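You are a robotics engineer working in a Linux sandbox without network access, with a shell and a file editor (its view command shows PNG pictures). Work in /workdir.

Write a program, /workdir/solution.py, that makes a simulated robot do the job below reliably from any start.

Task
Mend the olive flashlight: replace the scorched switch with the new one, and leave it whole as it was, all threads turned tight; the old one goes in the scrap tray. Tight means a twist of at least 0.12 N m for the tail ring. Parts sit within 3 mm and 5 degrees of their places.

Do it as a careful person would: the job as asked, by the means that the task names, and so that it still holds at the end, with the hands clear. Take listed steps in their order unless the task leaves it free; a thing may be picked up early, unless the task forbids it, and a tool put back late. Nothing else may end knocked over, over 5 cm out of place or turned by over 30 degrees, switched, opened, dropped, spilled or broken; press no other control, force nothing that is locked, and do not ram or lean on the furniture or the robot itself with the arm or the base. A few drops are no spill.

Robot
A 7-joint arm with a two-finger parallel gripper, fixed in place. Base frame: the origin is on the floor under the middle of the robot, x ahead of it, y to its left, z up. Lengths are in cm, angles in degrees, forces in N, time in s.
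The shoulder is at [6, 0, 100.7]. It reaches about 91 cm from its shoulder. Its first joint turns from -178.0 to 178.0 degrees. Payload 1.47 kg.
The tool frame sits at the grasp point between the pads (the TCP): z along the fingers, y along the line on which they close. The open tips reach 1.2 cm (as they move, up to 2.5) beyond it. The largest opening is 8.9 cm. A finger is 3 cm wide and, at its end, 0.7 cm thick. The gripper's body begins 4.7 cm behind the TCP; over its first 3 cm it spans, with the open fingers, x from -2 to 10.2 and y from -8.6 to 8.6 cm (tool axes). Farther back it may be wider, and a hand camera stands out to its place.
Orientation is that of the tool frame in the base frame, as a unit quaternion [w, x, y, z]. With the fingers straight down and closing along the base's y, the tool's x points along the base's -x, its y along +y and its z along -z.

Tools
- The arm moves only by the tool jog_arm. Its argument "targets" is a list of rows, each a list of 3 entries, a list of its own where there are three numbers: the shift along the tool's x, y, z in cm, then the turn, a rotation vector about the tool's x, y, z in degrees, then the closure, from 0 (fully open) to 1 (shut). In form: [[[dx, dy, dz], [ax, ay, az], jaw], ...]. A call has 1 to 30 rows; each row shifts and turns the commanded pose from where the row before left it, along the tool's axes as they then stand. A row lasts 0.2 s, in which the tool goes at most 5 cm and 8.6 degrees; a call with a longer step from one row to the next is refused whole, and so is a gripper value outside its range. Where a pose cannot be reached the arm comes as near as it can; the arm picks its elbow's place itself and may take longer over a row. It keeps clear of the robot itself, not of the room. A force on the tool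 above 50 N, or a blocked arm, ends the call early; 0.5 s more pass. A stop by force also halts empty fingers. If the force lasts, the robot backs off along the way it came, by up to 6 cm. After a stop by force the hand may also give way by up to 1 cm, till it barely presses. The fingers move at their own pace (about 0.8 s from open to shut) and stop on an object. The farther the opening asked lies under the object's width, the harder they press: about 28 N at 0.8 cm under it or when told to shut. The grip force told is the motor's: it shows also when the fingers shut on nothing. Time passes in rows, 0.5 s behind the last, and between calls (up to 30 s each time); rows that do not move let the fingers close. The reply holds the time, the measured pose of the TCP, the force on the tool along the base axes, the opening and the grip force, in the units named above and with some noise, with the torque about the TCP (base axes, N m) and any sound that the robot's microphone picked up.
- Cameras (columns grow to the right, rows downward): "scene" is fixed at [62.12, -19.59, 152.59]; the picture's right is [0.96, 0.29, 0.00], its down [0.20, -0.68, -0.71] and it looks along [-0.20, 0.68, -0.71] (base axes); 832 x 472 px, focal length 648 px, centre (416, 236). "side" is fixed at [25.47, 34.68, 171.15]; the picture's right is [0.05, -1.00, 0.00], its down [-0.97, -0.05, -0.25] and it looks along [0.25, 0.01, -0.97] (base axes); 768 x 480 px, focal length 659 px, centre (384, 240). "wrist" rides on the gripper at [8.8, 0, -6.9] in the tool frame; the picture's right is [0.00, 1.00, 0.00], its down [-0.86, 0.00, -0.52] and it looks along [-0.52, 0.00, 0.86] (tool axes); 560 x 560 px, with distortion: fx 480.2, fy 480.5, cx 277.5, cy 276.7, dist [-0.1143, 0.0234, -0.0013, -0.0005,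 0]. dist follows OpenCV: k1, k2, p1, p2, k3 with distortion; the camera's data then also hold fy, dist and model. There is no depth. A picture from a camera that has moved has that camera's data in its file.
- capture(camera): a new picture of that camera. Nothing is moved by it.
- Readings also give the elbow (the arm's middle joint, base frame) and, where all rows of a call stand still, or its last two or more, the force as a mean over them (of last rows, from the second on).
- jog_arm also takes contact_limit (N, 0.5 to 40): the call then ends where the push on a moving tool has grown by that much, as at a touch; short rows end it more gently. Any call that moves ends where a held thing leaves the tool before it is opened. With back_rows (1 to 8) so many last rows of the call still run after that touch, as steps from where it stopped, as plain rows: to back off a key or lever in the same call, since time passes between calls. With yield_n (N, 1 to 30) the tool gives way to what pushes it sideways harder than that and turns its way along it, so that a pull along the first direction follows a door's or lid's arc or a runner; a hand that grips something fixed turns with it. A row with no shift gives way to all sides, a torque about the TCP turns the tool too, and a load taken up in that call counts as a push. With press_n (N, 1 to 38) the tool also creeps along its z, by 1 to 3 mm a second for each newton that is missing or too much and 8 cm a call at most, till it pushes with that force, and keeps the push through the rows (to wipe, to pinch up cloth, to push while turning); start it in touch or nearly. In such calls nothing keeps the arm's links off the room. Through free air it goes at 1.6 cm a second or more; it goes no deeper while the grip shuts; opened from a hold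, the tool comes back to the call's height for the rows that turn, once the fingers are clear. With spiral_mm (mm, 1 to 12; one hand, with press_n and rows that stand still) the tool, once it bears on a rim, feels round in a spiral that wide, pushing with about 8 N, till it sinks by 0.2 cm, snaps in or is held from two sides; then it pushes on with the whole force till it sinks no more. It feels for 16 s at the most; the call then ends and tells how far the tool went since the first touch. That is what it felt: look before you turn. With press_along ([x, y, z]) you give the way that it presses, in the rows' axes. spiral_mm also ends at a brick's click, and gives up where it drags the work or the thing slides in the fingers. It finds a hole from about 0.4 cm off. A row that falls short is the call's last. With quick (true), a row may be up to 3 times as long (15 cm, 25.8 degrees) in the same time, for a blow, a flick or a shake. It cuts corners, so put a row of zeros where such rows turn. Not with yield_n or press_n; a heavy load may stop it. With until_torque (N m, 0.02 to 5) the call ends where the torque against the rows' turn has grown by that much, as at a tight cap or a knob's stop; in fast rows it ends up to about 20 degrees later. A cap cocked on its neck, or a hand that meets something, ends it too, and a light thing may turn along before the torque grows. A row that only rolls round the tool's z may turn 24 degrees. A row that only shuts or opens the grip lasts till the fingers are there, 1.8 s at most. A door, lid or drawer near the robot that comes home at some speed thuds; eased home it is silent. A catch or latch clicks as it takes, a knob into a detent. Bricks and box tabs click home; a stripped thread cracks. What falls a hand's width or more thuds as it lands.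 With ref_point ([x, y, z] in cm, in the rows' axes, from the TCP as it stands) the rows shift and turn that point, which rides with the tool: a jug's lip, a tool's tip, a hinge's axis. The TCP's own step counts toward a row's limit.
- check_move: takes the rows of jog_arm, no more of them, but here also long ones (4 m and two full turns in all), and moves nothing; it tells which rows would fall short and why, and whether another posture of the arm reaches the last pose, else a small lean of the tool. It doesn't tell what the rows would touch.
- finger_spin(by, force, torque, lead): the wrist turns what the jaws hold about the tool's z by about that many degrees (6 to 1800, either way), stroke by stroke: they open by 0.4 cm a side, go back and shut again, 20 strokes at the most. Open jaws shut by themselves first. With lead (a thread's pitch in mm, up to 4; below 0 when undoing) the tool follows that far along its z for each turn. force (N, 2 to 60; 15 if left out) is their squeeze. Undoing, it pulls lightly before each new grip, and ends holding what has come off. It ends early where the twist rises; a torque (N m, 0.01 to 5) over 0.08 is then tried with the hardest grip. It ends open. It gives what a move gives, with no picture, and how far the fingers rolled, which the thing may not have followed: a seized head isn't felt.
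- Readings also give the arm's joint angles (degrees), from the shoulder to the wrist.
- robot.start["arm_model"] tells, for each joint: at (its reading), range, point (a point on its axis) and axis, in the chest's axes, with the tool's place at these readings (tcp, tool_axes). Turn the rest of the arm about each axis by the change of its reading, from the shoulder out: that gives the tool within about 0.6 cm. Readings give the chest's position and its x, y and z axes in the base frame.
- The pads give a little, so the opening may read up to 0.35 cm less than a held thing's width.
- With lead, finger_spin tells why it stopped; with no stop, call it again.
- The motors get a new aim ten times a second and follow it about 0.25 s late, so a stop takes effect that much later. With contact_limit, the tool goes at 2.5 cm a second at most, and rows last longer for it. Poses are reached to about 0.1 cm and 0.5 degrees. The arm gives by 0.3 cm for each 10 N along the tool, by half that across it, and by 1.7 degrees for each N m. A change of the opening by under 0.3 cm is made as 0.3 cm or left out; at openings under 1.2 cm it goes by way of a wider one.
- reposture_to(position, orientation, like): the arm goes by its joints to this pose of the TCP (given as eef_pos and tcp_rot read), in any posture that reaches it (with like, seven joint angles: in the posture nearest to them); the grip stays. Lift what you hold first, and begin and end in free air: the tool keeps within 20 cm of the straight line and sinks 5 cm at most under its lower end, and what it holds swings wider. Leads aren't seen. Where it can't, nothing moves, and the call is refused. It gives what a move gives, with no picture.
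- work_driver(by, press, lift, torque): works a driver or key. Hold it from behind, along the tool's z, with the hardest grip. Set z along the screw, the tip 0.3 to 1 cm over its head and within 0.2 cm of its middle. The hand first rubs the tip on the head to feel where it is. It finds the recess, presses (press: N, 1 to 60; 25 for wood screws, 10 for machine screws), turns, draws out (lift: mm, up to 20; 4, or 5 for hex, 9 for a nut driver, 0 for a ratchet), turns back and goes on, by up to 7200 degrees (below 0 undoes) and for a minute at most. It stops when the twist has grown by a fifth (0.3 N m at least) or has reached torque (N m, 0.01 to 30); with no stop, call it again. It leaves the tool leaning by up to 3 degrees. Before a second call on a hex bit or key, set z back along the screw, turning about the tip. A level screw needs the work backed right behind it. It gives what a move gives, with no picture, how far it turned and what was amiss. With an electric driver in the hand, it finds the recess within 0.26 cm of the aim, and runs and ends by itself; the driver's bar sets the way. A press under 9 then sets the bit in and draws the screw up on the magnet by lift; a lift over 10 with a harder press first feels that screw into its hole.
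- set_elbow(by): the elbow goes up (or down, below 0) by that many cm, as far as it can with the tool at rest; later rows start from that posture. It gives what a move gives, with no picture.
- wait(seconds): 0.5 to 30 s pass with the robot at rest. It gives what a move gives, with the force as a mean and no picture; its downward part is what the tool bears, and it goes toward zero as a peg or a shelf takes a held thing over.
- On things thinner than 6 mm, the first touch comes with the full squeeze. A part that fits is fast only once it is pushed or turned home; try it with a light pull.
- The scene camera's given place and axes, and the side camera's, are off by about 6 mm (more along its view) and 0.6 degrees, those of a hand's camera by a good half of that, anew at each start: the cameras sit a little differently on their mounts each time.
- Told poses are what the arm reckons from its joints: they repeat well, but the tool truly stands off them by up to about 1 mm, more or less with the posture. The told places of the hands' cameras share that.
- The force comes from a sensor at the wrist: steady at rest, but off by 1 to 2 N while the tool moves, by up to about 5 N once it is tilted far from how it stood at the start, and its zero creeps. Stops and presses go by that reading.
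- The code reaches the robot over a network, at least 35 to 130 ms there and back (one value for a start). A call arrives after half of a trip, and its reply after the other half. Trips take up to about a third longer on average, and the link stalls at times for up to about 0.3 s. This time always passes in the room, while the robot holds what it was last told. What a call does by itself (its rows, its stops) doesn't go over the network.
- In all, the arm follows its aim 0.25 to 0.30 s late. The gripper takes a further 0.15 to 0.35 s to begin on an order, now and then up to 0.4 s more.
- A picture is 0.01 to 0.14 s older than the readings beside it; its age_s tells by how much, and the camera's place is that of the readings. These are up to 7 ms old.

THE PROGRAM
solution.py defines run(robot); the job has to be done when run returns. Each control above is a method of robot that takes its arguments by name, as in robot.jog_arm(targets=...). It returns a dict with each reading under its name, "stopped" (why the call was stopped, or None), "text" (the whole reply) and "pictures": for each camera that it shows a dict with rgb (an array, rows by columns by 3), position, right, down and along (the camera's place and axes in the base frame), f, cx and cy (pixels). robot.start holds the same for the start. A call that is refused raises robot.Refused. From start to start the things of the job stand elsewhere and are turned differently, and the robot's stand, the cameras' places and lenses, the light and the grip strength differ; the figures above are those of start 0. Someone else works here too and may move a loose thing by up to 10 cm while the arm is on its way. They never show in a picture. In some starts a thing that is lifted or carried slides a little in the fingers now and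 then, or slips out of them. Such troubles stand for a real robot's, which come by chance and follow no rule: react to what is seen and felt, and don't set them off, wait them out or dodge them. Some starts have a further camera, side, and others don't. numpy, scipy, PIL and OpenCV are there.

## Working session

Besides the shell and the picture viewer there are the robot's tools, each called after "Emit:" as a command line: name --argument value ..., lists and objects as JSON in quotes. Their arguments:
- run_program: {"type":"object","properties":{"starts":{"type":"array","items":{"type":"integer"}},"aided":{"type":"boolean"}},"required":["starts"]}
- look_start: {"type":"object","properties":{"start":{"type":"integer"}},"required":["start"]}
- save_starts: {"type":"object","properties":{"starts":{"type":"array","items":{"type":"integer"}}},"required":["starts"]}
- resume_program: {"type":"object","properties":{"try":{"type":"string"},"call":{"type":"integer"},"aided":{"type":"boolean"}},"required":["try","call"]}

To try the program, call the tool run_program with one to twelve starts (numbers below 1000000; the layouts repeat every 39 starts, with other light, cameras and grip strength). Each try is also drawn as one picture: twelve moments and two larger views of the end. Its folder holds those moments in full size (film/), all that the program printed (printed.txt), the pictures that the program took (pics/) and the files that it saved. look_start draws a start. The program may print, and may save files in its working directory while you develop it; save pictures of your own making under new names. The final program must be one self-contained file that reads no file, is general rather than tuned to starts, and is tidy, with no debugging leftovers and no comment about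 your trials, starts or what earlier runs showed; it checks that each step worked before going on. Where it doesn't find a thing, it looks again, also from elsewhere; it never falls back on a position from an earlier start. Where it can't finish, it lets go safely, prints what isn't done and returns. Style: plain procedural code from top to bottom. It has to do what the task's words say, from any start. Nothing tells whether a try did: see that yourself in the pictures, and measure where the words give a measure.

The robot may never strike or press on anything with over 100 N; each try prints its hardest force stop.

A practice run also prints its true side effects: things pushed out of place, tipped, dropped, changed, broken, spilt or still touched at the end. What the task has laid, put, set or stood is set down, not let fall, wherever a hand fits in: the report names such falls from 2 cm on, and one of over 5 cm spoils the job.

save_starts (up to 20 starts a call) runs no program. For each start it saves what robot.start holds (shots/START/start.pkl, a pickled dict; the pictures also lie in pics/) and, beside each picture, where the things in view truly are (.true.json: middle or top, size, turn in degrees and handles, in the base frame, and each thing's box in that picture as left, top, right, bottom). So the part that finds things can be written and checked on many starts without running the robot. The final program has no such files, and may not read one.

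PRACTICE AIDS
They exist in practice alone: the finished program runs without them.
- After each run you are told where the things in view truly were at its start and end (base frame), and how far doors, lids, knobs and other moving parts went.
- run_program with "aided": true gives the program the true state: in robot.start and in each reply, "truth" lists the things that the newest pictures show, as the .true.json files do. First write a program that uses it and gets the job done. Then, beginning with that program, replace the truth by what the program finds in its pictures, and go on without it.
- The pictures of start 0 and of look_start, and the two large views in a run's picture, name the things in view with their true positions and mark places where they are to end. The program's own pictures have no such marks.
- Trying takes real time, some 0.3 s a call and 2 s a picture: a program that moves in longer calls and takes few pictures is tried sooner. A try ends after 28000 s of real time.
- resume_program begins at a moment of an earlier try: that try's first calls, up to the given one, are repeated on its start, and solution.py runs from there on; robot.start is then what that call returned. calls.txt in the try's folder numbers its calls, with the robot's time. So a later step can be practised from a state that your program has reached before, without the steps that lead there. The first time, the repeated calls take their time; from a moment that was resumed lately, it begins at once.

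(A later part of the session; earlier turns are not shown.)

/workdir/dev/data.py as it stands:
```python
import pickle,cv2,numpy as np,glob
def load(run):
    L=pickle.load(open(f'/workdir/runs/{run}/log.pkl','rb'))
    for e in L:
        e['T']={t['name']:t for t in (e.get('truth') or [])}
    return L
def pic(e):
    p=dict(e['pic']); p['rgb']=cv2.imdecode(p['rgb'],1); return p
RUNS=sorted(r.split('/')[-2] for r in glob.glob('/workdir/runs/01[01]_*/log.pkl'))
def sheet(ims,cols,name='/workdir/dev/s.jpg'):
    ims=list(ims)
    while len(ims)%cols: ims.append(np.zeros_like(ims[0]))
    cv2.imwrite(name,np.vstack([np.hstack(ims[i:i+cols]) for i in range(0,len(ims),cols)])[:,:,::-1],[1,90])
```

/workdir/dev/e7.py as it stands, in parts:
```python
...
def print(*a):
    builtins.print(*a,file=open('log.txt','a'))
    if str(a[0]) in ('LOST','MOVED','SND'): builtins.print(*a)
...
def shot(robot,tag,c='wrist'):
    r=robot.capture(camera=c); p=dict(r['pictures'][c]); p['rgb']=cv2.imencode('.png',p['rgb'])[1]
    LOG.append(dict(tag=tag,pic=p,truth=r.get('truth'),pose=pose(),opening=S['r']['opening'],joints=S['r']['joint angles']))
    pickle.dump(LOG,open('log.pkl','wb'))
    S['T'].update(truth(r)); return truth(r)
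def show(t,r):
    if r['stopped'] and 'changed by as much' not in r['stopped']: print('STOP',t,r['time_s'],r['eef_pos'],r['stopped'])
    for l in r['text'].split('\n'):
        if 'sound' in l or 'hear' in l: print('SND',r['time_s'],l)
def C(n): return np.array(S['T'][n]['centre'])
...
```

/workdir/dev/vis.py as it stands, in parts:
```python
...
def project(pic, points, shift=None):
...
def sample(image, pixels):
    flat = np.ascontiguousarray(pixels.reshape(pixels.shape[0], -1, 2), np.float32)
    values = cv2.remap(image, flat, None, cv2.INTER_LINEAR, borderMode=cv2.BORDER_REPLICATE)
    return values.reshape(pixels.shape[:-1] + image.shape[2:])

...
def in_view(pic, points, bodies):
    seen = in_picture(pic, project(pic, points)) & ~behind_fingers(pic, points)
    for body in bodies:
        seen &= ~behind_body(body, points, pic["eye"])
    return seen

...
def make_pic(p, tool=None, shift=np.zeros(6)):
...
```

View /workdir/dev/s.jpg

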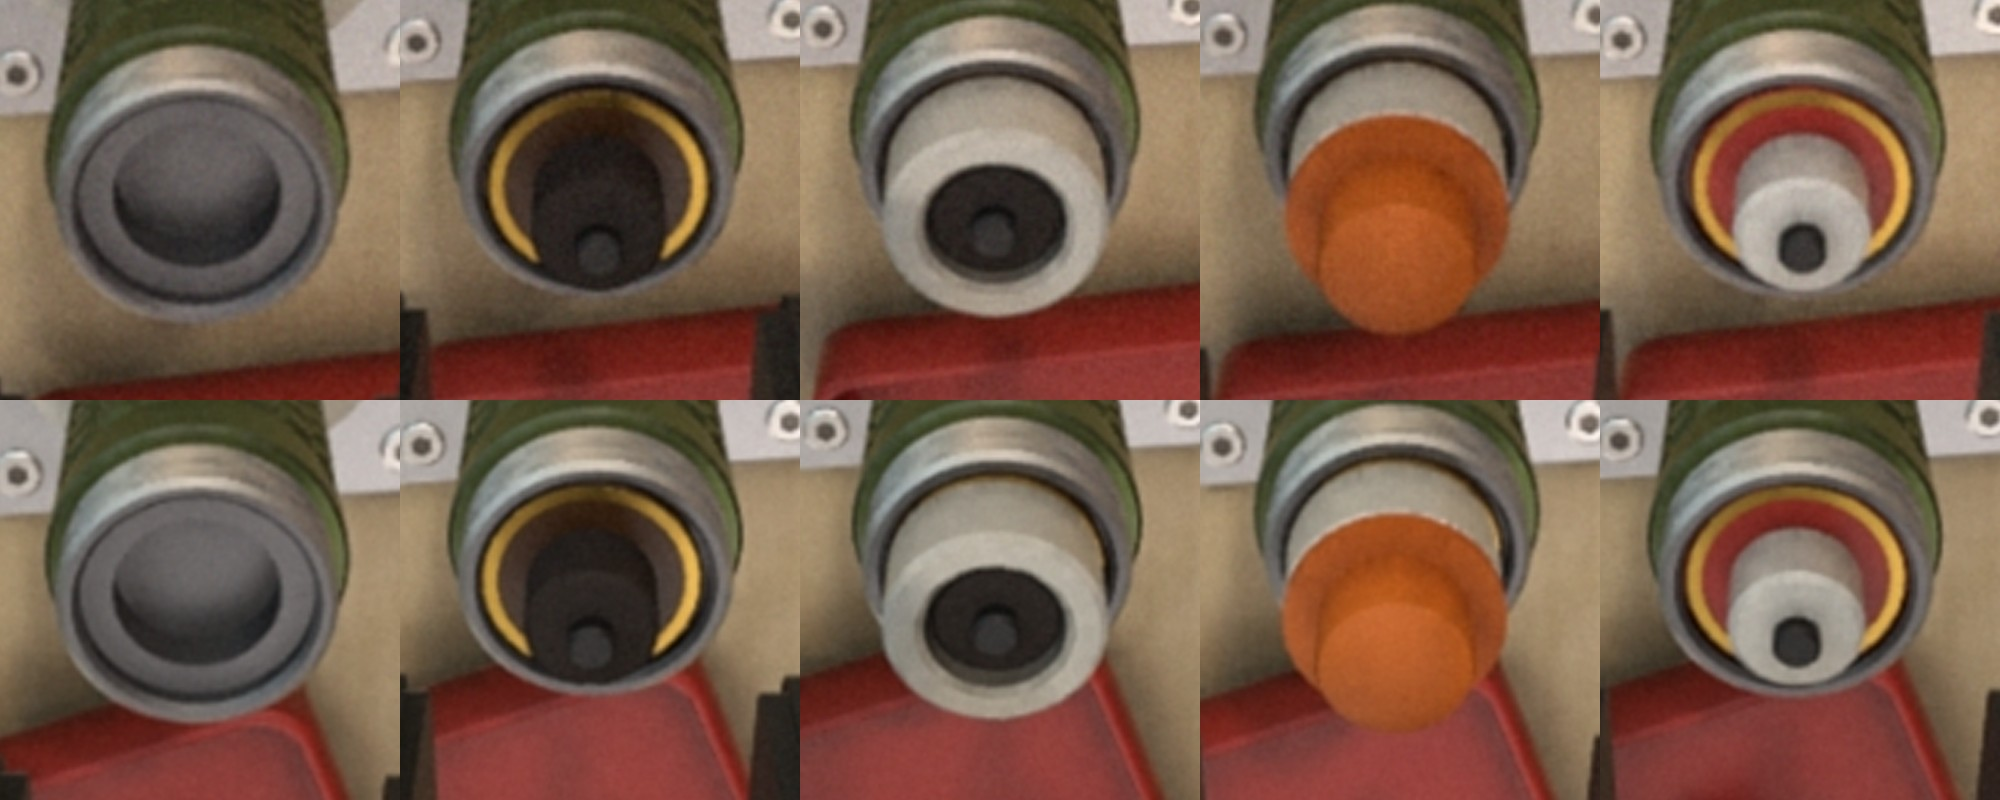

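```bash
cd /workdir; cat > dev/col.py <<'E'
import sys; sys.path.insert(0,'/workdir/dev')
from data import *; from vis import *
import json
np.set_printoptions(precision=2,suppress=True,linewidth=170)
CAL=pickle.load(open('dev/cal2.pkl','rb'))
def chroma(rgb):
    l=np.log(rgb+8); return np.stack([l[...,0]-l[...,1],l[...,2]-l[...,1],rgb.max(-1)],-1)
def wood(rgb):
    c=chroma(rgb[::4,::4]).reshape(-1,3); m=np.array([.18,-.36])
    for rad in(.25,.15,.1):
        k=(np.linalg.norm(c[:,:2]-m,axis=1)<rad)&(c[:,2]>70)&(c[:,2]<250)
        m=np.median(c[k,:2],0)
    return m,np.median(c[k,2]),k.mean()
W={'wrist':[],'scene':[],'side':[]}
for s in range(39):
    st=pickle.load(open(f'shots/{s}/start.pkl','rb'))
    for c,p in st['pictures'].items():
        m,v,f=wood(make_pic(p)['rgb']); W[c].append([*m,v,f])
for c in W: print(c,np.percentile(W[c],[0,10,50,90,100],axis=0).T.ravel())
S={}
def ring(c,r,z,n=24):
    a=np.linspace(0,2*np.pi,n,endpoint=False); return np.c_[c[0]+r*np.cos(a),c[1]+r*np.sin(a),np.full(n,z)]
SH={'tail ring':RING,'switch boot':BOOT,'switch spacer':SPACER,'new switch':SWITCH,'scorched switch':SWITCH}
for run in RUNS:
    L=load(run); ws=np.array([wood(make_pic(pic(e))['rgb'])[0] for e in L if e['tag']=='survey']); w=np.median(ws,0)
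    print(run,w,ws.std(0),end=' | ')
    for e in L:
        if 'dist' not in e['pic'] : continue
        k=e['tag'].split(':'); p=make_pic(pic(e),(*e['pose'],e['opening']),CAL[run]); C=chroma(p['rgb']); C[...,:2]+=np.array([.18,-.36])-w; T=e['T']
        def add(name,P,bodies=()):
            P=P[in_view(p,P,bodies)]
            if len(P): S.setdefault(name,[]).append(sample(C,project(p,P)[None])[0])
        if k[0] in('pre','lift','low') and k[1] in T and T[k[1]]['tilt']<3:
            c=np.array(T[k[1]]['centre']); c[2]=T[k[1]]['foot_top_z'][0]; b=[(SH[k[1]],c,UP)]; z=c[2]; h='' if k[0]=='pre' else ' held'
            if k[1]=='tail ring': add('olive top'+h,ring(c,1.25,z+2.52),b); add('olive side'+h,ring(c,1.82,z+1.2),b)
            if k[1]=='switch boot': add('orange top'+h,ring(c,.4,z+1.52),b); add('orange side'+h,ring(c,.78,z+.8),b)
            if k[1]=='switch spacer': add('white top'+h,ring(c,.95,z+1.22),b); add('white side'+h,ring(c,1.17,z+.6),b)
            if 'switch' in k[1][3:]: n=k[1][:3]; add(n+' pcb'+h,ring(c,.85,z+.82),b); add(n+' gold'+h,ring(c,1.08,z+.82),b); add(n+' top'+h,ring(c,.45,z+1.82),b); add(n+' side'+h,ring(c,.7,z+1.3),b)
        if k[0]=='survey':
            if 'scrap' in T: add('tray',ring(T['scrap']['top'],3,76.5))
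            for nm,m in [('wood',np.linalg.norm(C[...,:2]-(.18,-.36),axis=2)<.13),('blue',(C[...,0]<-.2)&(C[...,1]>.05))]:
                S.setdefault(nm,[]).append(C[m][::200])
print()
for n in sorted(S):
    a=np.concatenate(S[n]); print(f'{n:18s}',len(a),*np.percentile(a,[2,15,50,85,98],axis=0).T)
E
python3 dev/col.py
```

```text
wrist [  0.07   0.1    0.13   0.17   0.17  -0.3   -0.28  -0.25  -0.22  -0.2  110.62 113.81 142.42 172.58 191.78   0.38   0.45   0.55   0.63   0.69]
scene [  0.09   0.11   0.12   0.16   0.18  -0.31  -0.29  -0.25  -0.24  -0.23 106.4  120.49 142.21 164.46 179.45   0.26   0.3    0.49   0.57   0.63]
side [  0.09   0.1    0.13   0.15   0.22  -0.34  -0.27  -0.25  -0.22  -0.2  122.88 126.61 148.89 171.05 183.1    0.41   0.51   0.63   0.69   0.75]
010_start0 [ 0.07 -0.25] [0.   0.01] | 010_start10 [ 0.1  -0.22] [0.   0.01] | 010_start15 [ 0.15 -0.28] [0.   0.01] | 010_start18 [ 0.13 -0.25] [0.   0.01] | 010_start6 [ 0.16 -0.26] [0. 0.] | 010_start9 [ 0.13 -0.27] [0. 0.] | 011_start46 [ 0.13 -0.25] [0.   0.01] | 011_start55 [ 0.14 -0.26] [0. 0.] | 011_start58 [ 0.11 -0.24] [0.   0.01] | 011_start62 [ 0.16 -0.3 ] [0. 0.] | 011_start63 [ 0.14 -0.26] [0.   0.01] | 011_start65 [ 0.1  -0.25] [0.   0.01] | 011_start67 [ 0.11 -0.24] [0.   0.01] | 011_start69 [ 0.08 -0.24] [0.   0.01] | 011_start70 [ 0.15 -0.29] [0. 0.] | 011_start74 [ 0.13 -0.24] [0.   0.01] | 
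blue               36 [-0.47 -0.38 -0.22 -0.2  -0.2 ] [0.05 0.06 0.1  0.16 0.2 ] [ 49.64  62.6   87.99 109.42 135.22]
new gold           259 [0.15 0.23 0.31 0.47 0.75] [-0.87 -0.81 -0.74 -0.6  -0.36] [ 83.02 119.05 172.59 228.95 249.  ]
new gold held      97 [0.31 0.35 0.41 0.52 0.89] [-1.05 -0.95 -0.85 -0.68 -0.42] [ 41.18  58.72  79.21 107.42 120.36]
new pcb            232 [0.17 0.47 0.83 1.08 1.12] [-0.38 -0.28 -0.22 -0.16 -0.14] [ 60.52  95.38 123.44 146.71 165.4 ]
new pcb held       127 [0.52 0.7  0.89 1.01 1.1 ] [-0.61 -0.32 -0.27 -0.21 -0.18] [ 20.73  29.45  64.64  84.91 100.74]
new side           194 [0.05 0.1  0.17 0.31 0.72] [-0.38 -0.28 -0.18 -0.14 -0.11] [ 82.8  100.55 120.72 142.68 176.29]
new side held      169 [0.09 0.13 0.16 0.22 0.26] [-0.4  -0.34 -0.24 -0.2  -0.17] [ 30.66  45.97  77.46 113.88 135.91]
new top            336 [0.02 0.04 0.07 0.08 0.1 ] [-0.19 -0.17 -0.15 -0.13 -0.11] [ 90.35 117.92 146.25 195.55 210.28]
new top held       479 [0.01 0.04 0.09 0.11 0.16] [-0.26 -0.18 -0.16 -0.12 -0.1 ] [ 19.94  44.6   66.67  88.99 102.49]
olive side         108 [0.03 0.06 0.08 0.14 0.19] [-0.84 -0.8  -0.68 -0.47 -0.32] [ 64.33  73.86  81.33  95.29 110.54]
olive side held    445 [-0.06 -0.01  0.05  0.08  0.16] [-0.92 -0.86 -0.77 -0.56 -0.36] [ 4.74 14.76 53.6  72.23 83.29]
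olive top          216 [-0.07 -0.06 -0.05 -0.04 -0.03] [-0.7  -0.67 -0.65 -0.63 -0.61] [ 74.89  80.53  90.94 100.55 110.65]
olive top held     1104 [-0.07 -0.06 -0.04 -0.02  0.01] [-0.8  -0.74 -0.64 -0.6  -0.53] [ 28.58  37.21  62.01  82.94 112.31]
orange side        329 [0.65 0.69 0.74 0.78 0.81] [-1.18 -1.11 -1.01 -0.85 -0.73] [ 88.7  110.97 134.78 163.75 183.12]
orange side held   314 [0.68 0.74 0.77 0.8  0.83] [-1.15 -1.08 -1.02 -0.84 -0.64] [ 35.61  50.13  83.68 124.   155.39]
orange top         576 [0.59 0.63 0.66 0.68 0.7 ] [-0.9  -0.84 -0.77 -0.68 -0.54] [103.11 111.45 139.88 175.68 210.27]
orange top held    1152 [0.26 0.49 0.62 0.69 0.76] [-0.87 -0.77 -0.65 -0.37 -0.19] [21.44 32.33 55.44 79.71 98.02]
sco gold           227 [0.23 0.26 0.27 0.3  0.33] [-0.87 -0.8  -0.77 -0.72 -0.64] [ 61.4   92.37 152.33 194.67 215.36]
sco gold held      115 [0.25 0.29 0.34 0.38 0.46] [-1.08 -1.   -0.89 -0.68 -0.52] [13.74 23.62 36.52 49.34 66.23]
sco pcb            201 [0.18 0.2  0.27 0.43 0.47] [-0.6  -0.51 -0.27 -0.21 -0.17] [35.49 47.46 61.42 73.87 84.55]
sco pcb held       158 [0.21 0.36 0.49 0.55 0.61] [-0.7  -0.62 -0.52 -0.31 -0.21] [ 4.39  8.77 19.61 26.13 30.35]
sco side           164 [0.13 0.15 0.19 0.22 0.25] [-0.27 -0.23 -0.2  -0.17 -0.15] [20.61 30.12 34.88 51.1  74.89]
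sco side held      206 [0.09 0.13 0.19 0.24 0.29] [-0.36 -0.28 -0.21 -0.14 -0.07] [ 4.5   7.05 16.22 26.02 33.04]
sco top            288 [0.11 0.14 0.16 0.18 0.2 ] [-0.21 -0.19 -0.17 -0.16 -0.13] [21.77 28.94 39.39 45.08 48.77]
sco top held       574 [0.03 0.08 0.13 0.19 0.57] [-0.24 -0.2  -0.16 -0.11 -0.07] [ 1.74  9.13 19.81 26.86 41.21]
tray               1028 [0.77 0.82 0.88 0.95 0.99] [-0.2  -0.19 -0.17 -0.15 -0.14] [ 98.49 125.19 138.35 149.11 165.7 ]
white side         332 [-0.1   0.07  0.11  0.17  0.2 ] [-0.38 -0.32 -0.24 -0.18 -0.08] [ 63.76  99.09 120.69 153.49 170.27]
white side held    412 [-0.01  0.1   0.14  0.19  0.22] [-0.41 -0.37 -0.29 -0.23 -0.15] [ 35.4   59.54 111.65 149.93 172.8 ]
white top          624 [0.03 0.05 0.07 0.09 0.12] [-0.21 -0.19 -0.17 -0.14 -0.13] [100.39 120.05 145.63 185.24 214.89]
white top held     1104 [0.02 0.03 0.08 0.11 0.17] [-0.26 -0.21 -0.17 -0.13 -0.12] [ 42.47  61.49  87.72 121.72 191.15]
wood               54014 [0.14 0.16 0.18 0.2  0.25] [-0.41 -0.39 -0.36 -0.32 -0.26] [ 27.89  95.99 162.9  200.92 231.65]
```

```bash
cd /workdir; mkdir -p src; cat > src/p0.py <<'E'
"""Mends the olive flashlight: ring, boot and spacer off, switches exchanged, all put back and tightened.

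Lengths are in cm. The parts are solids of revolution, so each is found by fitting its outline to pictures.
A body is (shape, foot, axis): the shape's name, the middle of its lower end and its unit axis.
"""
from types import SimpleNamespace

import cv2
import numpy as np
from scipy.spatial.transform import Rotation

UP = np.array([0.0, 0.0, 1.0])
WIDEST = 8.9

# Colours as log(red / green) and log(blue / green), with their spreads.
NOTHING, OTHER, DARK, WOOD, WHITE, OLIVE, ORANGE, RED, GOLD, BLUE = range(10)
HUES = {WOOD: (0.13, -0.27, 0.045, 0.06), WHITE: (0.02, -0.05, 0.06, 0.07), OLIVE: (-0.06, -0.55, 0.08, 0.13),
        ORANGE: (0.64, -0.78, 0.11, 0.19), RED: (0.83, -0.08, 0.18, 0.1), GOLD: (0.27, -0.66, 0.08, 0.13),
        BLUE: (-0.42, 0.24, 0.13, 0.1)}

# Shapes as coaxial pieces: low, high, outer radius below, outer radius above, inner radius, colour.
SHAPES = {
    "tail ring": [(0.05, 2.35, 1.79, 1.79, 1.52, OLIVE), (2.35, 2.5, 1.79, 1.64, 0.86, OLIVE)],
    "boot": [(0, 0.28, 0.68, 0.68, 0, ORANGE), (0.28, 0.42, 1.16, 1.16, 0, ORANGE), (0.42, 1.38, 0.79, 0.73, 0, ORANGE)],
    "spacer": [(0.07, 1.13, 1.15, 1.15, 0.74, WHITE)],
    "new switch": [(0, 0.6, 0.55, 0.55, 0, OTHER), (0.6, 0.8, 1.17, 1.17, 1.0, GOLD), (0.6, 0.8, 1.0, 1.0, 0, RED),
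                   (0.8, 1.71, 0.69, 0.69, 0, WHITE), (1.71, 2.07, 0.21, 0.21, 0, DARK)],
    "old switch": [(0, 0.6, 0.55, 0.55, 0, OTHER), (0.6, 0.8, 1.17, 1.17, 1.0, GOLD), (0.6, 0.8, 1.0, 1.0, 0, OTHER),
                   (0.8, 1.71, 0.69, 0.69, 0, DARK), (1.71, 2.07, 0.21, 0.21, 0, DARK)],
    "neck": [(-0.07, 0.85, 1.46, 1.46, 1.29, OTHER), (0.3, 0.63, 1.29, 1.29, 0.88, OTHER)],
    "tail": [(0, 2.35, 1.79, 1.79, 0, OLIVE), (2.35, 2.5, 1.79, 1.64, 0, OLIVE), (2.5, 3.12, 0.77, 0.74, 0, ORANGE)],
    "nest": [(0, 0.8, 1.0, 1.0, 0.6, WHITE)],
}

state = SimpleNamespace()


E
cat > src/p1.py <<'E'
# ---------------------------------------------------------------- geometry

def unit(vector):
    return np.asarray(vector, float) / max(np.linalg.norm(vector), 1e-9)


def turn(rotvec):
    return Rotation.from_rotvec(rotvec).as_matrix()


def rotvec_of(rotation):
    return Rotation.from_matrix(rotation).as_rotvec()


def degrees_between(a, b):
    return np.degrees(np.arccos(np.clip(a @ b, -1, 1)))


def heading(degrees):
    return np.array([np.cos(np.radians(degrees)), np.sin(np.radians(degrees)), 0.0])


def frame_of(axis):
    side = unit(np.cross((0, 1, 0) if abs(axis[2]) > 0.9 else UP, axis))
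    return np.column_stack([side, np.cross(axis, side), axis])


def length_of(shape):
    return SHAPES[shape][-1][1]


def middle_of(body):
    shape, foot, axis = body
    return foot + axis * length_of(shape) / 2


def depth_below_middle(shape, axis):
    """How far the lowest point of a part lies under its middle."""
    corners = np.array([c for low, high, below, above, *_ in SHAPES[shape] for c in ((below, low), (above, high))])
    return np.max(corners[:, 0] * np.hypot(axis[0], axis[1]) - (corners[:, 1] - length_of(shape) / 2) * axis[2])


def tip_reach(opening):
    """How far the finger tips stand beyond the TCP."""
    return float(np.interp(opening, [0, 1.5, 3, 4, 5, 7, WIDEST], [2.42, 2.52, 2.48, 2.4, 2.28, 1.85, 1.23]))


# ---------------------------------------------------------------- pictures

def hue_of(rgb):
    logs = np.log(rgb + 8)
    return logs[..., ::2] - logs[..., 1:2]


def colour_cast(rgb):
    """A camera's colour cast, read off the wood of the bench."""
    pixels = cv2.blur(np.asarray(rgb, np.float32), (3, 3))[::4, ::4].reshape(-1, 3)
    hues = hue_of(pixels[(pixels.max(1) > 70) & (pixels.max(1) < 245)]) - (0.13, -0.255)
    cast = np.zeros(2)
    for radius in (0.2, 0.13, 0.09):
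        near = np.linalg.norm(hues - cast, axis=1) < radius
        cast = np.median(hues[near], 0) if near.any() else cast
    return cast.astype(np.float32)


def read_picture(shot, cast, tool=None):
    """A picture with its camera model, its colour labels and the channels in which edges are sought."""
    rgb = cv2.GaussianBlur(np.asarray(shot["rgb"], np.float32), (0, 0), 0.7)
    hue = hue_of(rgb) - cast
    misfit = np.stack([((hue[..., 0] - r) / dr) ** 2 + ((hue[..., 1] - b) / db) ** 2 for r, b, dr, db in HUES.values()])
    labels = np.where(misfit.min(0) < 8, np.array(list(HUES))[misfit.argmin(0)], OTHER).astype(np.uint8)
    labels[(rgb.max(2) < 55) & np.isin(labels, (OTHER, WOOD, WHITE))] = DARK
    mixed = cv2.transform(rgb, np.array([[1 / 3, 1 / 3, 1 / 3], [0.9, -0.9, 0], [0.45, 0.45, -0.9]]))
    return SimpleNamespace(labels=labels, mixed=mixed, tool=tool, eye=np.array(shot["position"], float),
                           axes=np.column_stack([shot["right"], shot["down"], shot["along"]]),
                           focal=np.array([shot["f"], shot.get("fy", shot["f"])]),
                           centre=np.array([shot["cx"], shot["cy"]]), dist=shot.get("dist", np.zeros(5)))


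def remounted(pic, mount):
    """The picture with its camera shifted and turned about the camera's own axes."""
    return SimpleNamespace(**{**vars(pic), "eye": pic.eye + pic.axes @ mount[:3], "axes": pic.axes @ turn(mount[3:])})


def project(pic, points):
    p = (points - pic.eye) @ pic.axes
    x, y = (np.clip(p[..., i] / np.maximum(p[..., 2], 0.01), -1.2, 1.2) for i in (0, 1))
    k1, k2, p1, p2, k3 = pic.dist
    r2 = x * x + y * y
    gain = 1 + r2 * (k1 + r2 * (k2 + r2 * k3))
    u = x * gain + 2 * p1 * x * y + p2 * (r2 + 2 * x * x)
    v = y * gain + 2 * p2 * x * y + p1 * (r2 + 2 * y * y)
    return np.stack([u, v], -1) * pic.focal + pic.centre


def ray_of(pic, pixel):
    flat = cv2.undistortPoints(np.reshape((pixel - pic.centre) / pic.focal, (1, 1, 2)), np.eye(3), pic.dist)
    return unit(pic.axes @ (*flat.ravel(), 1))


def behind_fingers(pic, points):
    hidden = np.zeros(points.shape[:-1], bool)
    if pic.tool is None:
        return hidden
    place, axes, opening = pic.tool
    p, d = (points - place) @ axes, (pic.eye - points) @ axes + 1e-9
    gap, tip = opening / 2 - 0.08, tip_reach(opening) + 0.12
    for low, high in (((-1.6, gap, -3), (1.62, gap + 0.95, tip)), ((-1.6, gap, -3), (1.62, gap + 1.5, tip - 1.3)),
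                      ((-1.7, gap + 0.2, -6), (1.7, gap + 6, tip - 3))):
        for side in ((1, 1, 1), (1, -1, 1)):
            a, b = (low - p * side) / (d * side), (high - p * side) / (d * side)
            hidden |= np.maximum(np.minimum(a, b).max(-1), 0) < np.maximum(a, b).min(-1)
    return hidden


def labels_at(pic, points):
    """The colour label at which each point shows, NOTHING where it is out of the picture or behind a finger."""
    u, v = np.moveaxis(np.rint(project(pic, points)).astype(int), -1, 0)
    rows, columns = pic.labels.shape
    seen = (u > 2) & (v > 2) & (u < columns - 3) & (v < rows - 3) & ~behind_fingers(pic, points)
    return np.where(seen, pic.labels[np.clip(v, 0, rows - 1), np.clip(u, 0, columns - 1)], NOTHING)


# ---------------------------------------------------------------- fitting shapes to pictures

def section_of(pieces):
    """A shape's half section as a raster of colours, 0.02 cm a cell, from 0.2 cm under its foot."""
    height, radius = np.mgrid[-0.19:3.4:0.02, 0.01:2:0.02]
    section = np.zeros(height.shape, np.uint8)
    for low, high, below, above, inner, colour in pieces:
        outer = np.interp(height, (low, high), (below, above))
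        section[(height > low) & (height < high) & (radius > inner) & (radius < outer)] = colour
    return section


SECTIONS = {shape: section_of(pieces) for shape, pieces in SHAPES.items()}
CORES = {shape: cv2.erode(section, np.ones((3, 3))) for shape, section in SECTIONS.items()}


def trace(body, points, eye, sections, start):
    """The colour of the body on each line from a point towards the eye, counted from start cm along it."""
    shape, foot, axis = body
    ways = (eye - points) / np.linalg.norm(eye - points, axis=1, keepdims=True)
    along = ((middle_of(body) - points) * ways).sum(1)[:, None] + np.arange(2.3, -2.3, -0.06)
    p, d = (points - foot) @ frame_of(axis), ways @ frame_of(axis)
    x, y, z = (p[:, i, None] + along * d[:, i, None] for i in range(3))
    rows, columns = sections[shape].shape
    hits = sections[shape][np.clip((z + 0.2) * 50, 0, rows - 1).astype(int),
                           np.minimum(np.hypot(x, y) * 50, columns - 1).astype(int)] * (along > start)
    return hits[np.arange(len(points)), (hits > 0).argmax(1)]


def outline(body, pic, others):
    """Points and tangents of those rims and flanks of a body that the picture can show."""
    shape, foot, axis = body
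    frame = frame_of(axis)
    eye = (pic.eye - foot) @ frame
    rims, rows = set(), []
    for low, high, below, above, inner, _ in SHAPES[shape]:
        rims |= {(below, low), (above, high), (inner, low), (inner, high)}
        if np.hypot(eye[0], eye[1]) > below:
            for angle in np.arctan2(eye[1], eye[0]) + np.array([-1, 1]) * np.arccos(below / np.hypot(eye[0], eye[1])):
                rows += [(below + (above - below) * (h - low) / (high - low), angle, h, 1)
                         for h in np.arange(low + 0.1, high - 0.06, 0.15)]
    for radius, height in sorted(rims):
        rows += [(radius, angle, height, 0) for angle in np.linspace(0, 2 * np.pi, int(radius * 40), endpoint=False)]
    radius, angle, height, flank = np.array(rows).T
    points = foot + np.column_stack([radius * np.cos(angle), radius * np.sin(angle), height]) @ frame.T
    tangents = np.column_stack([-np.sin(angle) * (1 - flank), np.cos(angle) * (1 - flank), flank]) @ frame.T
    seen = labels_at(pic, points) != NOTHING
    for screen in (body, *others):
        seen[seen] = trace(screen, points[seen], pic.eye, CORES, 0.02) == NOTHING
    return points[seen], tangents[seen]


def nearest_edges(pic, points, tangents, span):
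    """For each outline point the edge found across it within span pixels: place, normal and strength."""
    pixels = project(pic, points)
    along = project(pic, points + 0.01 * tangents) - pixels
    normals = along[:, ::-1] * (1, -1) / (np.linalg.norm(along, axis=1, keepdims=True) + 1e-9)
    steps = np.arange(-np.ceil(span) - 2, np.ceil(span) + 2.1, 0.5)
    across = (pixels[:, None] + steps[:, None] * normals[:, None]).astype(np.float32)
    profile = cv2.remap(pic.mixed, across, None, cv2.INTER_LINEAR, borderMode=cv2.BORDER_REPLICATE)
    slope = np.linalg.norm(profile[:, 2:] - profile[:, :-2], axis=2)
    before, middle, after, steps = slope[:, :-2], slope[:, 1:-1], slope[:, 2:], steps[2:-2]
    contrast = middle / (profile[:, 2:-2, 0] + 30)
    strength = contrast ** 2 / (contrast ** 2 + 0.04 ** 2) * (middle >= before) * (middle >= after)
    best = np.arange(len(points)), (strength * np.exp(-0.5 * (steps / (0.6 * span)) ** 2)).argmax(1)
    peak = (after - before)[best] / (2 * (2 * middle - before - after)[best] + 1e-6)
    return pixels + (steps[best[1]] + 0.5 * np.clip(peak, -0.5, 0.5))[:, None] * normals, normals, strength[best]


def fit_outline(pics, body, spread, others=(), spans=(0.25, 0.18, 0.12, 0.08, 0.05, 0.05)):
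    """Moves a body onto the edges in the pictures.

    spread holds how far it may plausibly move: x, y, z, two tilts, and optionally six for the camera's mount.
    Returns the body, the share of its outline that lies on edges, and the correction of the mount.
    """
    shape, foot, axis = body
    middle, sides = middle_of(body), frame_of(axis)[:, :2]
    spread = np.array(spread, float)
    change, support = np.zeros(len(spread)), 0.0

    def carry(points, by):
        return middle + by[:3] + (points - middle) @ turn(sides @ by[3:5]).T

    def seen_from(pic, by):
        return remounted(pic, by[5:]) if len(by) > 5 else pic

    def misses(by):
        return np.concatenate([((project(seen_from(pic, by), carry(points, by)) - edges) * normals).sum(1)
                               for pic, points, edges, normals, _, _ in matches])

    for span in spans:
        rotation, matches = turn(sides @ change[3:5]), []
        for pic in pics:
            view = seen_from(pic, change)
            points, tangents = outline((shape, carry(foot, change), rotation @ axis), view, others)
            if len(points) >= 12:
                pixels = max(1.5, span * pic.focal[0] / np.linalg.norm(middle - pic.eye))
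                matches.append((pic, middle + (points - middle - change[:3]) @ rotation,
                                *nearest_edges(view, points, tangents, pixels), np.full(len(points), 0.4 * pixels)))
        if not matches:
            return body, 0.0, np.zeros(6)
        strength, scale = (np.concatenate([match[i] for match in matches]) for i in (4, 5))
        miss, step = misses(change), np.zeros(len(change))
        slopes = np.column_stack([(misses(change + nudge) - miss) / 1e-4 for nudge in 1e-4 * np.eye(len(change))])
        for _ in range(4):
            weighted = slopes.T * 0.1 * strength / (1 + ((miss + slopes @ step) / scale) ** 2)
            step = -np.linalg.solve(weighted @ slopes + np.diag(spread ** -2), weighted @ miss + change / spread ** 2)
        change = change + step
        support = np.mean(strength * np.exp(-0.5 * (miss + slopes @ step) ** 2))
    return (shape, carry(foot, change), turn(sides @ change[3:5]) @ axis), support, change[5:]


def match_colours(pic, body, reach=0.0, others=()):
    """Slides a body across the view, by up to reach cm, to where its colours show best.

    Returns the shift and a score from 0 to 1: own colours found, less those that go on outside the outline.
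    """
    middle = middle_of(body)
    across = frame_of(unit(pic.eye - middle))[:, :2]
    half, slack = int(max(SHAPES[body[0]][0][2], 1.3) / 0.12) + 8, int(reach / 0.12)
    steps = 0.12 * np.arange(-half - slack, half + slack + 1)
    grid = middle + np.stack(np.meshgrid(steps, steps), -1) @ across.T
    seen = labels_at(pic, grid)
    for other in others:
        if (other[1] - middle) @ (pic.eye - middle) > 0:
            seen[trace(other, grid.reshape(-1, 3), pic.eye, SECTIONS, 0).reshape(seen.shape) != NOTHING] = NOTHING
    inner = grid[slack:len(steps) - slack, slack:len(steps) - slack]
    model = trace(body, inner.reshape(-1, 3), pic.eye, SECTIONS, -9).reshape(inner.shape[:2])
    border = (cv2.dilate(model, np.ones((9, 9))) > 0) & (cv2.dilate(model, np.ones((3, 3))) == 0)

    def overlap(image, template):
        return cv2.matchTemplate(image.astype(np.float32), template.astype(np.float32), cv2.TM_CCORR)

    colours = [colour for colour in np.unique(model) if colour > OTHER]
    score = np.zeros((2 * slack + 1,) * 2)
    for colour in colours:
        inside = overlap(seen == colour, model == colour) / (overlap(seen != NOTHING, model == colour) + 3)
        outside = overlap(seen == colour, border) / (overlap(seen != NOTHING, border) + 3)
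        score += (inside - 0.7 * outside) * np.sqrt((model == colour).sum())
    score /= sum(np.sqrt((model == colour).sum()) for colour in colours) + 1e-9
    row, column = np.unravel_index(score.argmax(), score.shape)
    return across @ (column - slack, row - slack) * 0.12, score.max()


E
cat > dev/lib.py <<'E'
import sys; sys.path.insert(0,'/workdir/dev')
import pickle,glob,time,json
for f in sorted(glob.glob('/workdir/src/p[0-9].py')): exec(compile(open(f).read(),f,'exec'))
from data import load,RUNS,sheet
import data
np.set_printoptions(precision=2,suppress=True,linewidth=170)
CAL=pickle.load(open('/workdir/dev/cal2.pkl','rb'))
PAL=np.array([(0,0,0),(255,0,255),(30,30,30),(200,170,120),(255,255,255),(60,160,0),(255,120,0),(200,0,0),(255,255,0),(0,90,255)],'u1')
def getpic(e,cast,mount=None):
    s=data.pic(e); w='model' in s and s['rgb'].shape[0]==s['rgb'].shape[1]
    p=read_picture(s,cast,(*e['pose'],e['opening']) if w else None); p.rgb=s['rgb']
    return remounted(p,mount) if w and mount is not None else p
def draw(pic,bodies,rad=2.2,S=300,centre=None,lab=False):
    c=middle_of(bodies[0]) if centre is None else centre; u=project(pic,c); R=rad*pic.focal[0]/np.linalg.norm(c-pic.eye); k=S/(2*R)
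    M=np.array([[k,0,S/2-k*u[0]],[0,k,S/2-k*u[1]]])
    im=cv2.warpAffine(PAL[pic.labels] if lab else pic.rgb,M,(S,S),flags=cv2.INTER_NEAREST if lab else cv2.INTER_CUBIC)
    for b in bodies:
        P,_=outline(b,pic,[o for o in bodies if o is not b])
        for u in project(pic,P)@M[:,:2].T+M[:,2]: cv2.circle(im,tuple((u*16).astype(int)),12,(0,255,255),-1,cv2.LINE_AA,4)
    return im
def text(im,t):
    im=np.ascontiguousarray(im); cv2.putText(im,t,(3,14),0,0.45,(0,0,0),3); cv2.putText(im,t,(3,14),0,0.45,(255,255,255),1); return im
NAME={'tail ring':'tail ring','switch boot':'boot','switch spacer':'spacer','new switch':'new switch','scorched switch':'old switch'}
E
cat > dev/t2.py <<'E'
exec(open('/workdir/dev/lib.py').read())
ims=[]
for run,k in [('010_start10',0),('011_start69',2),('011_start62',1),('011_start74',2)]:
    L=load(run); cast=colour_cast(data.pic(L[0])['rgb']); e=[e for e in L if e['tag']=='survey'][k]; t=time.time(); p=getpic(e,cast,CAL[run]); print(time.time()-t,cast)
    ims+=[p.rgb,PAL[p.labels]]
sheet([cv2.resize(i,(470,470),interpolation=cv2.INTER_AREA) for i in ims],4)
E
python3 dev/t2.py
```

```text
0.05264592170715332 [-0.03  0.04]
0.03544187545776367 [-0.05 -0.  ]
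0.03811454772949219 [ 0.03 -0.06]
0.03547310829162598 [ 0.   -0.01]
```

View /workdir/dev/s.jpg

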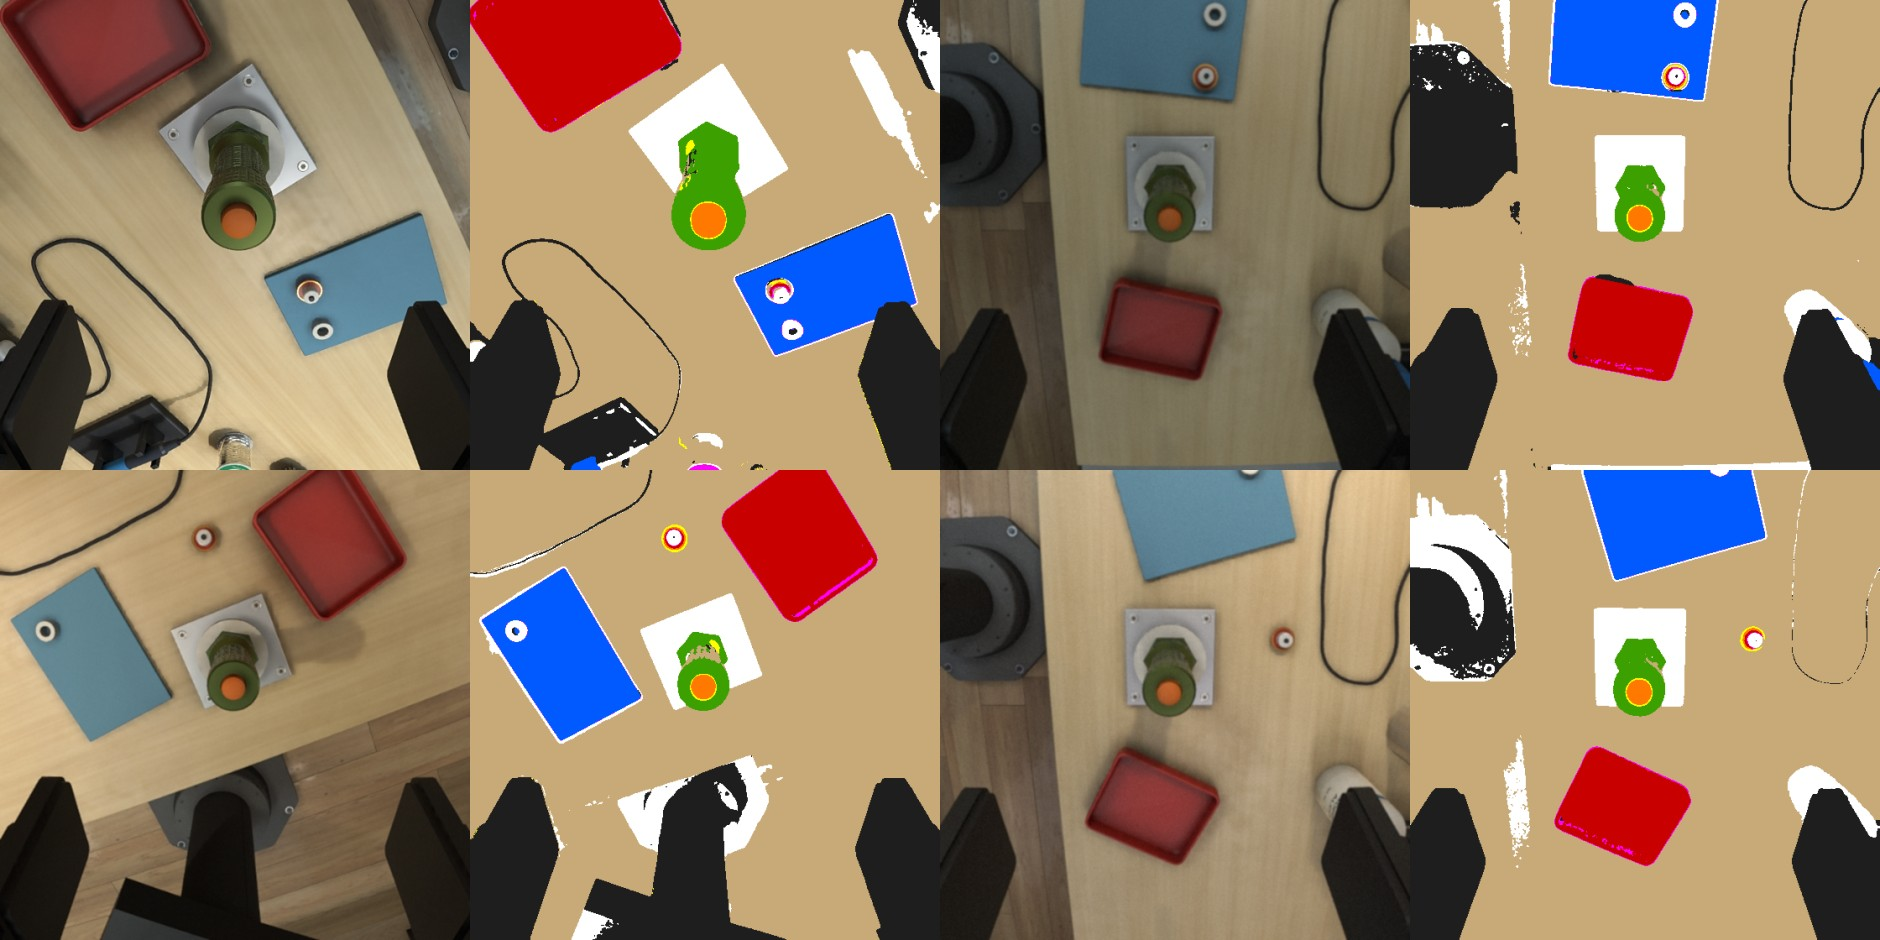

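```bash
cd /workdir; python3 - <<'E'
s=open('src/p1.py').read()
a=s.index('def behind_fingers'); b=s.index('# ---------------------------------------------------------------- fitting')
s=s[:a]+'''def blank_fingers(pic, place, axes, opening):
    """Marks the fingers in a wrist picture as showing nothing."""
    gap, tip = opening / 2 - 0.04, tip_reach(opening) + 0.12
    for side in (-1, 1):
        for inner, outer, front in ((0, 0.95, tip), (0, 1.5, tip - 1.3), (0.3, 4, tip - 3)):
            corners = np.array([(x, side * (gap + y), z) for x in (-1.55, 1.62) for y in (inner, outer)
                                for z in (-4, -2, front)])
            hull = cv2.convexHull(np.rint(project(pic, place + corners @ axes.T)).astype(np.int32))
            cv2.fillConvexPoly(pic.labels, hull, NOTHING)


def labels_at(pic, points):
    """The colour label at which each point shows; NOTHING outside the picture."""
    u, v = np.moveaxis(np.rint(project(pic, points)).astype(int), -1, 0)
    rows, columns = pic.labels.shape
    seen = (u > 2) & (v > 2) & (u < columns - 3) & (v < rows - 3)
    return np.where(seen, pic.labels[np.clip(v, 0, rows - 1), np.clip(u, 0, columns - 1)], NOTHING)


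'''+s[b:]
s=s.replace('def read_picture(shot, cast, tool=None):','def read_picture(shot, cast):').replace('mixed=mixed, tool=tool, eye','mixed=mixed, eye')
open('src/p1.py','w').write(s)
s=open('dev/lib.py').read()
s=s.replace('''    p=read_picture(s,cast,(*e['pose'],e['opening']) if w else None); p.rgb=s['rgb']
    return remounted(p,mount) if w and mount is not None else p''','''    p=read_picture(s,cast); p.rgb=s['rgb']
    if w and mount is not None: p=remounted(p,mount)
    if w: blank_fingers(p,*e['pose'],e['opening'])
    return p''')
open('dev/lib.py','w').write(s)
E
cat > dev/t3.py <<'E'
exec(open('/workdir/dev/lib.py').read())
ims=[]; R={}; rng=np.random.default_rng(0); t0=time.time()
for run in RUNS:
    L=load(run); cast=colour_cast(data.pic(L[0])['rgb'])
    for e in L:
        k=e['tag'].split(':')
        if k[0] not in('lift','high','over','low','aim','touch') or k[1] not in e['T']: continue
        T=e['T'][k[1]]; sh=NAME[k[1]]; P,A=e['pose']
        if T['tilt']>8 or np.linalg.norm(T['centre']-P)>4: continue
        p=getpic(e,cast,CAL[run]); c=np.array(T['centre']); foot=c-UP*{'tail ring':1.25,'boot':.75,'spacer':.6}.get(sh,1.03)
        b0=(sh,foot+rng.normal(0,1,3)*(.1,.1,.3),UP)
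        d,sc0=match_colours(p,b0,0.7)
        b,s,_=fit_outline([p],(sh,b0[1]+d,UP),(.3,.3,.4,.03,.03))
        b,s,_=fit_outline([p],b,(.3,.3,.4,.02,.02),spans=(.1,.07,.05))
        _,sc=match_colours(p,b)
        b2,s2,_=fit_outline([p],(sh,foot,UP),(.3,.3,.03,.02,.02))
        err=A.T@(middle_of(b)-middle_of((sh,foot,UP))); R.setdefault(sh,[]).append([*err,degrees_between(b[2],UP),s,sc,*(A.T@(b2[1]-foot))[:2]])
        if np.abs(err).max()>0.25 and len(ims)<18: ims.append(text(draw(p,[b]),f'{run[4:]} {k[0]} {err}'))
print(time.time()-t0)
for sh in R:
    a=np.array(R[sh]); print(sh,len(a)); print(np.percentile(a,[2,16,50,84,98],axis=0))
for i in (10,14,20,30,38,44):
    p=getpic(L[i],cast,CAL[run]); ims.append(cv2.resize(np.where(p.labels[...,None]==0,p.rgb//2+np.array([0,0,120],'u1'),p.rgb),(300,300),interpolation=cv2.INTER_AREA))
sheet(ims,6)
E
python3 dev/t3.py
```

```text
39.83420729637146
tail ring 124
[[-0.08 -0.07 -0.04  0.06  0.68  0.61 -0.09 -0.08]
 [-0.04 -0.05 -0.01  0.26  0.76  0.85 -0.04 -0.04]
 [-0.01  0.    0.02  0.57  0.79  0.93  0.    0.01]
 [ 0.04  0.04  0.05  0.89  0.82  0.98  0.06  0.04]
 [ 0.09  0.08  0.08  1.69  0.85  0.99  0.11  0.08]]
boot 144
[[-0.25 -0.56 -0.25  0.02  0.26  0.69 -0.07 -0.12]
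 [-0.17 -0.33 -0.07  0.08  0.35  0.82 -0.03 -0.05]
 [-0.   -0.06  0.08  0.14  0.47  0.93  0.02  0.01]
 [ 0.22  0.25  0.23  0.22  0.54  0.95  0.06  0.09]
 [ 0.37  0.46  0.35  0.34  0.62  0.97  0.11  0.15]]
spacer 134
[[-0.25 -0.29 -0.27  0.11  0.22  0.37 -0.08 -0.09]
 [-0.08 -0.05 -0.01  0.25  0.63  0.48 -0.03 -0.04]
 [-0.03  0.    0.04  0.51  0.74  0.61  0.01 -0.  ]
 [ 0.03  0.04  0.08  0.74  0.79  0.76  0.06  0.03]
 [ 0.35  0.42  0.29  0.88  0.84  0.92  0.11  0.08]]
old switch 72
[[-0.2  -0.09 -0.11  0.03  0.46  0.67 -0.06 -0.08]
 [-0.11 -0.05 -0.    0.08  0.53  0.74 -0.03 -0.05]
 [-0.05 -0.01  0.08  0.16  0.6   0.77  0.02 -0.01]
 [ 0.02  0.03  0.16  0.25  0.65  0.82  0.06  0.03]
 [ 0.11  0.07  0.22  0.36  0.7   0.91  0.09  0.06]]
new switch 72
[[-0.16 -0.08 -0.11  0.04  0.6   0.26 -0.1  -0.08]
 [-0.05 -0.06 -0.05  0.09  0.64  0.35 -0.03 -0.06]
 [ 0.01 -0.    0.01  0.16  0.69  0.47  0.02 -0.  ]
 [ 0.07  0.04  0.08  0.27  0.72  0.62  0.06  0.04]
 [ 0.12  0.08  0.15  0.41  0.76  0.69  0.12  0.08]]
```

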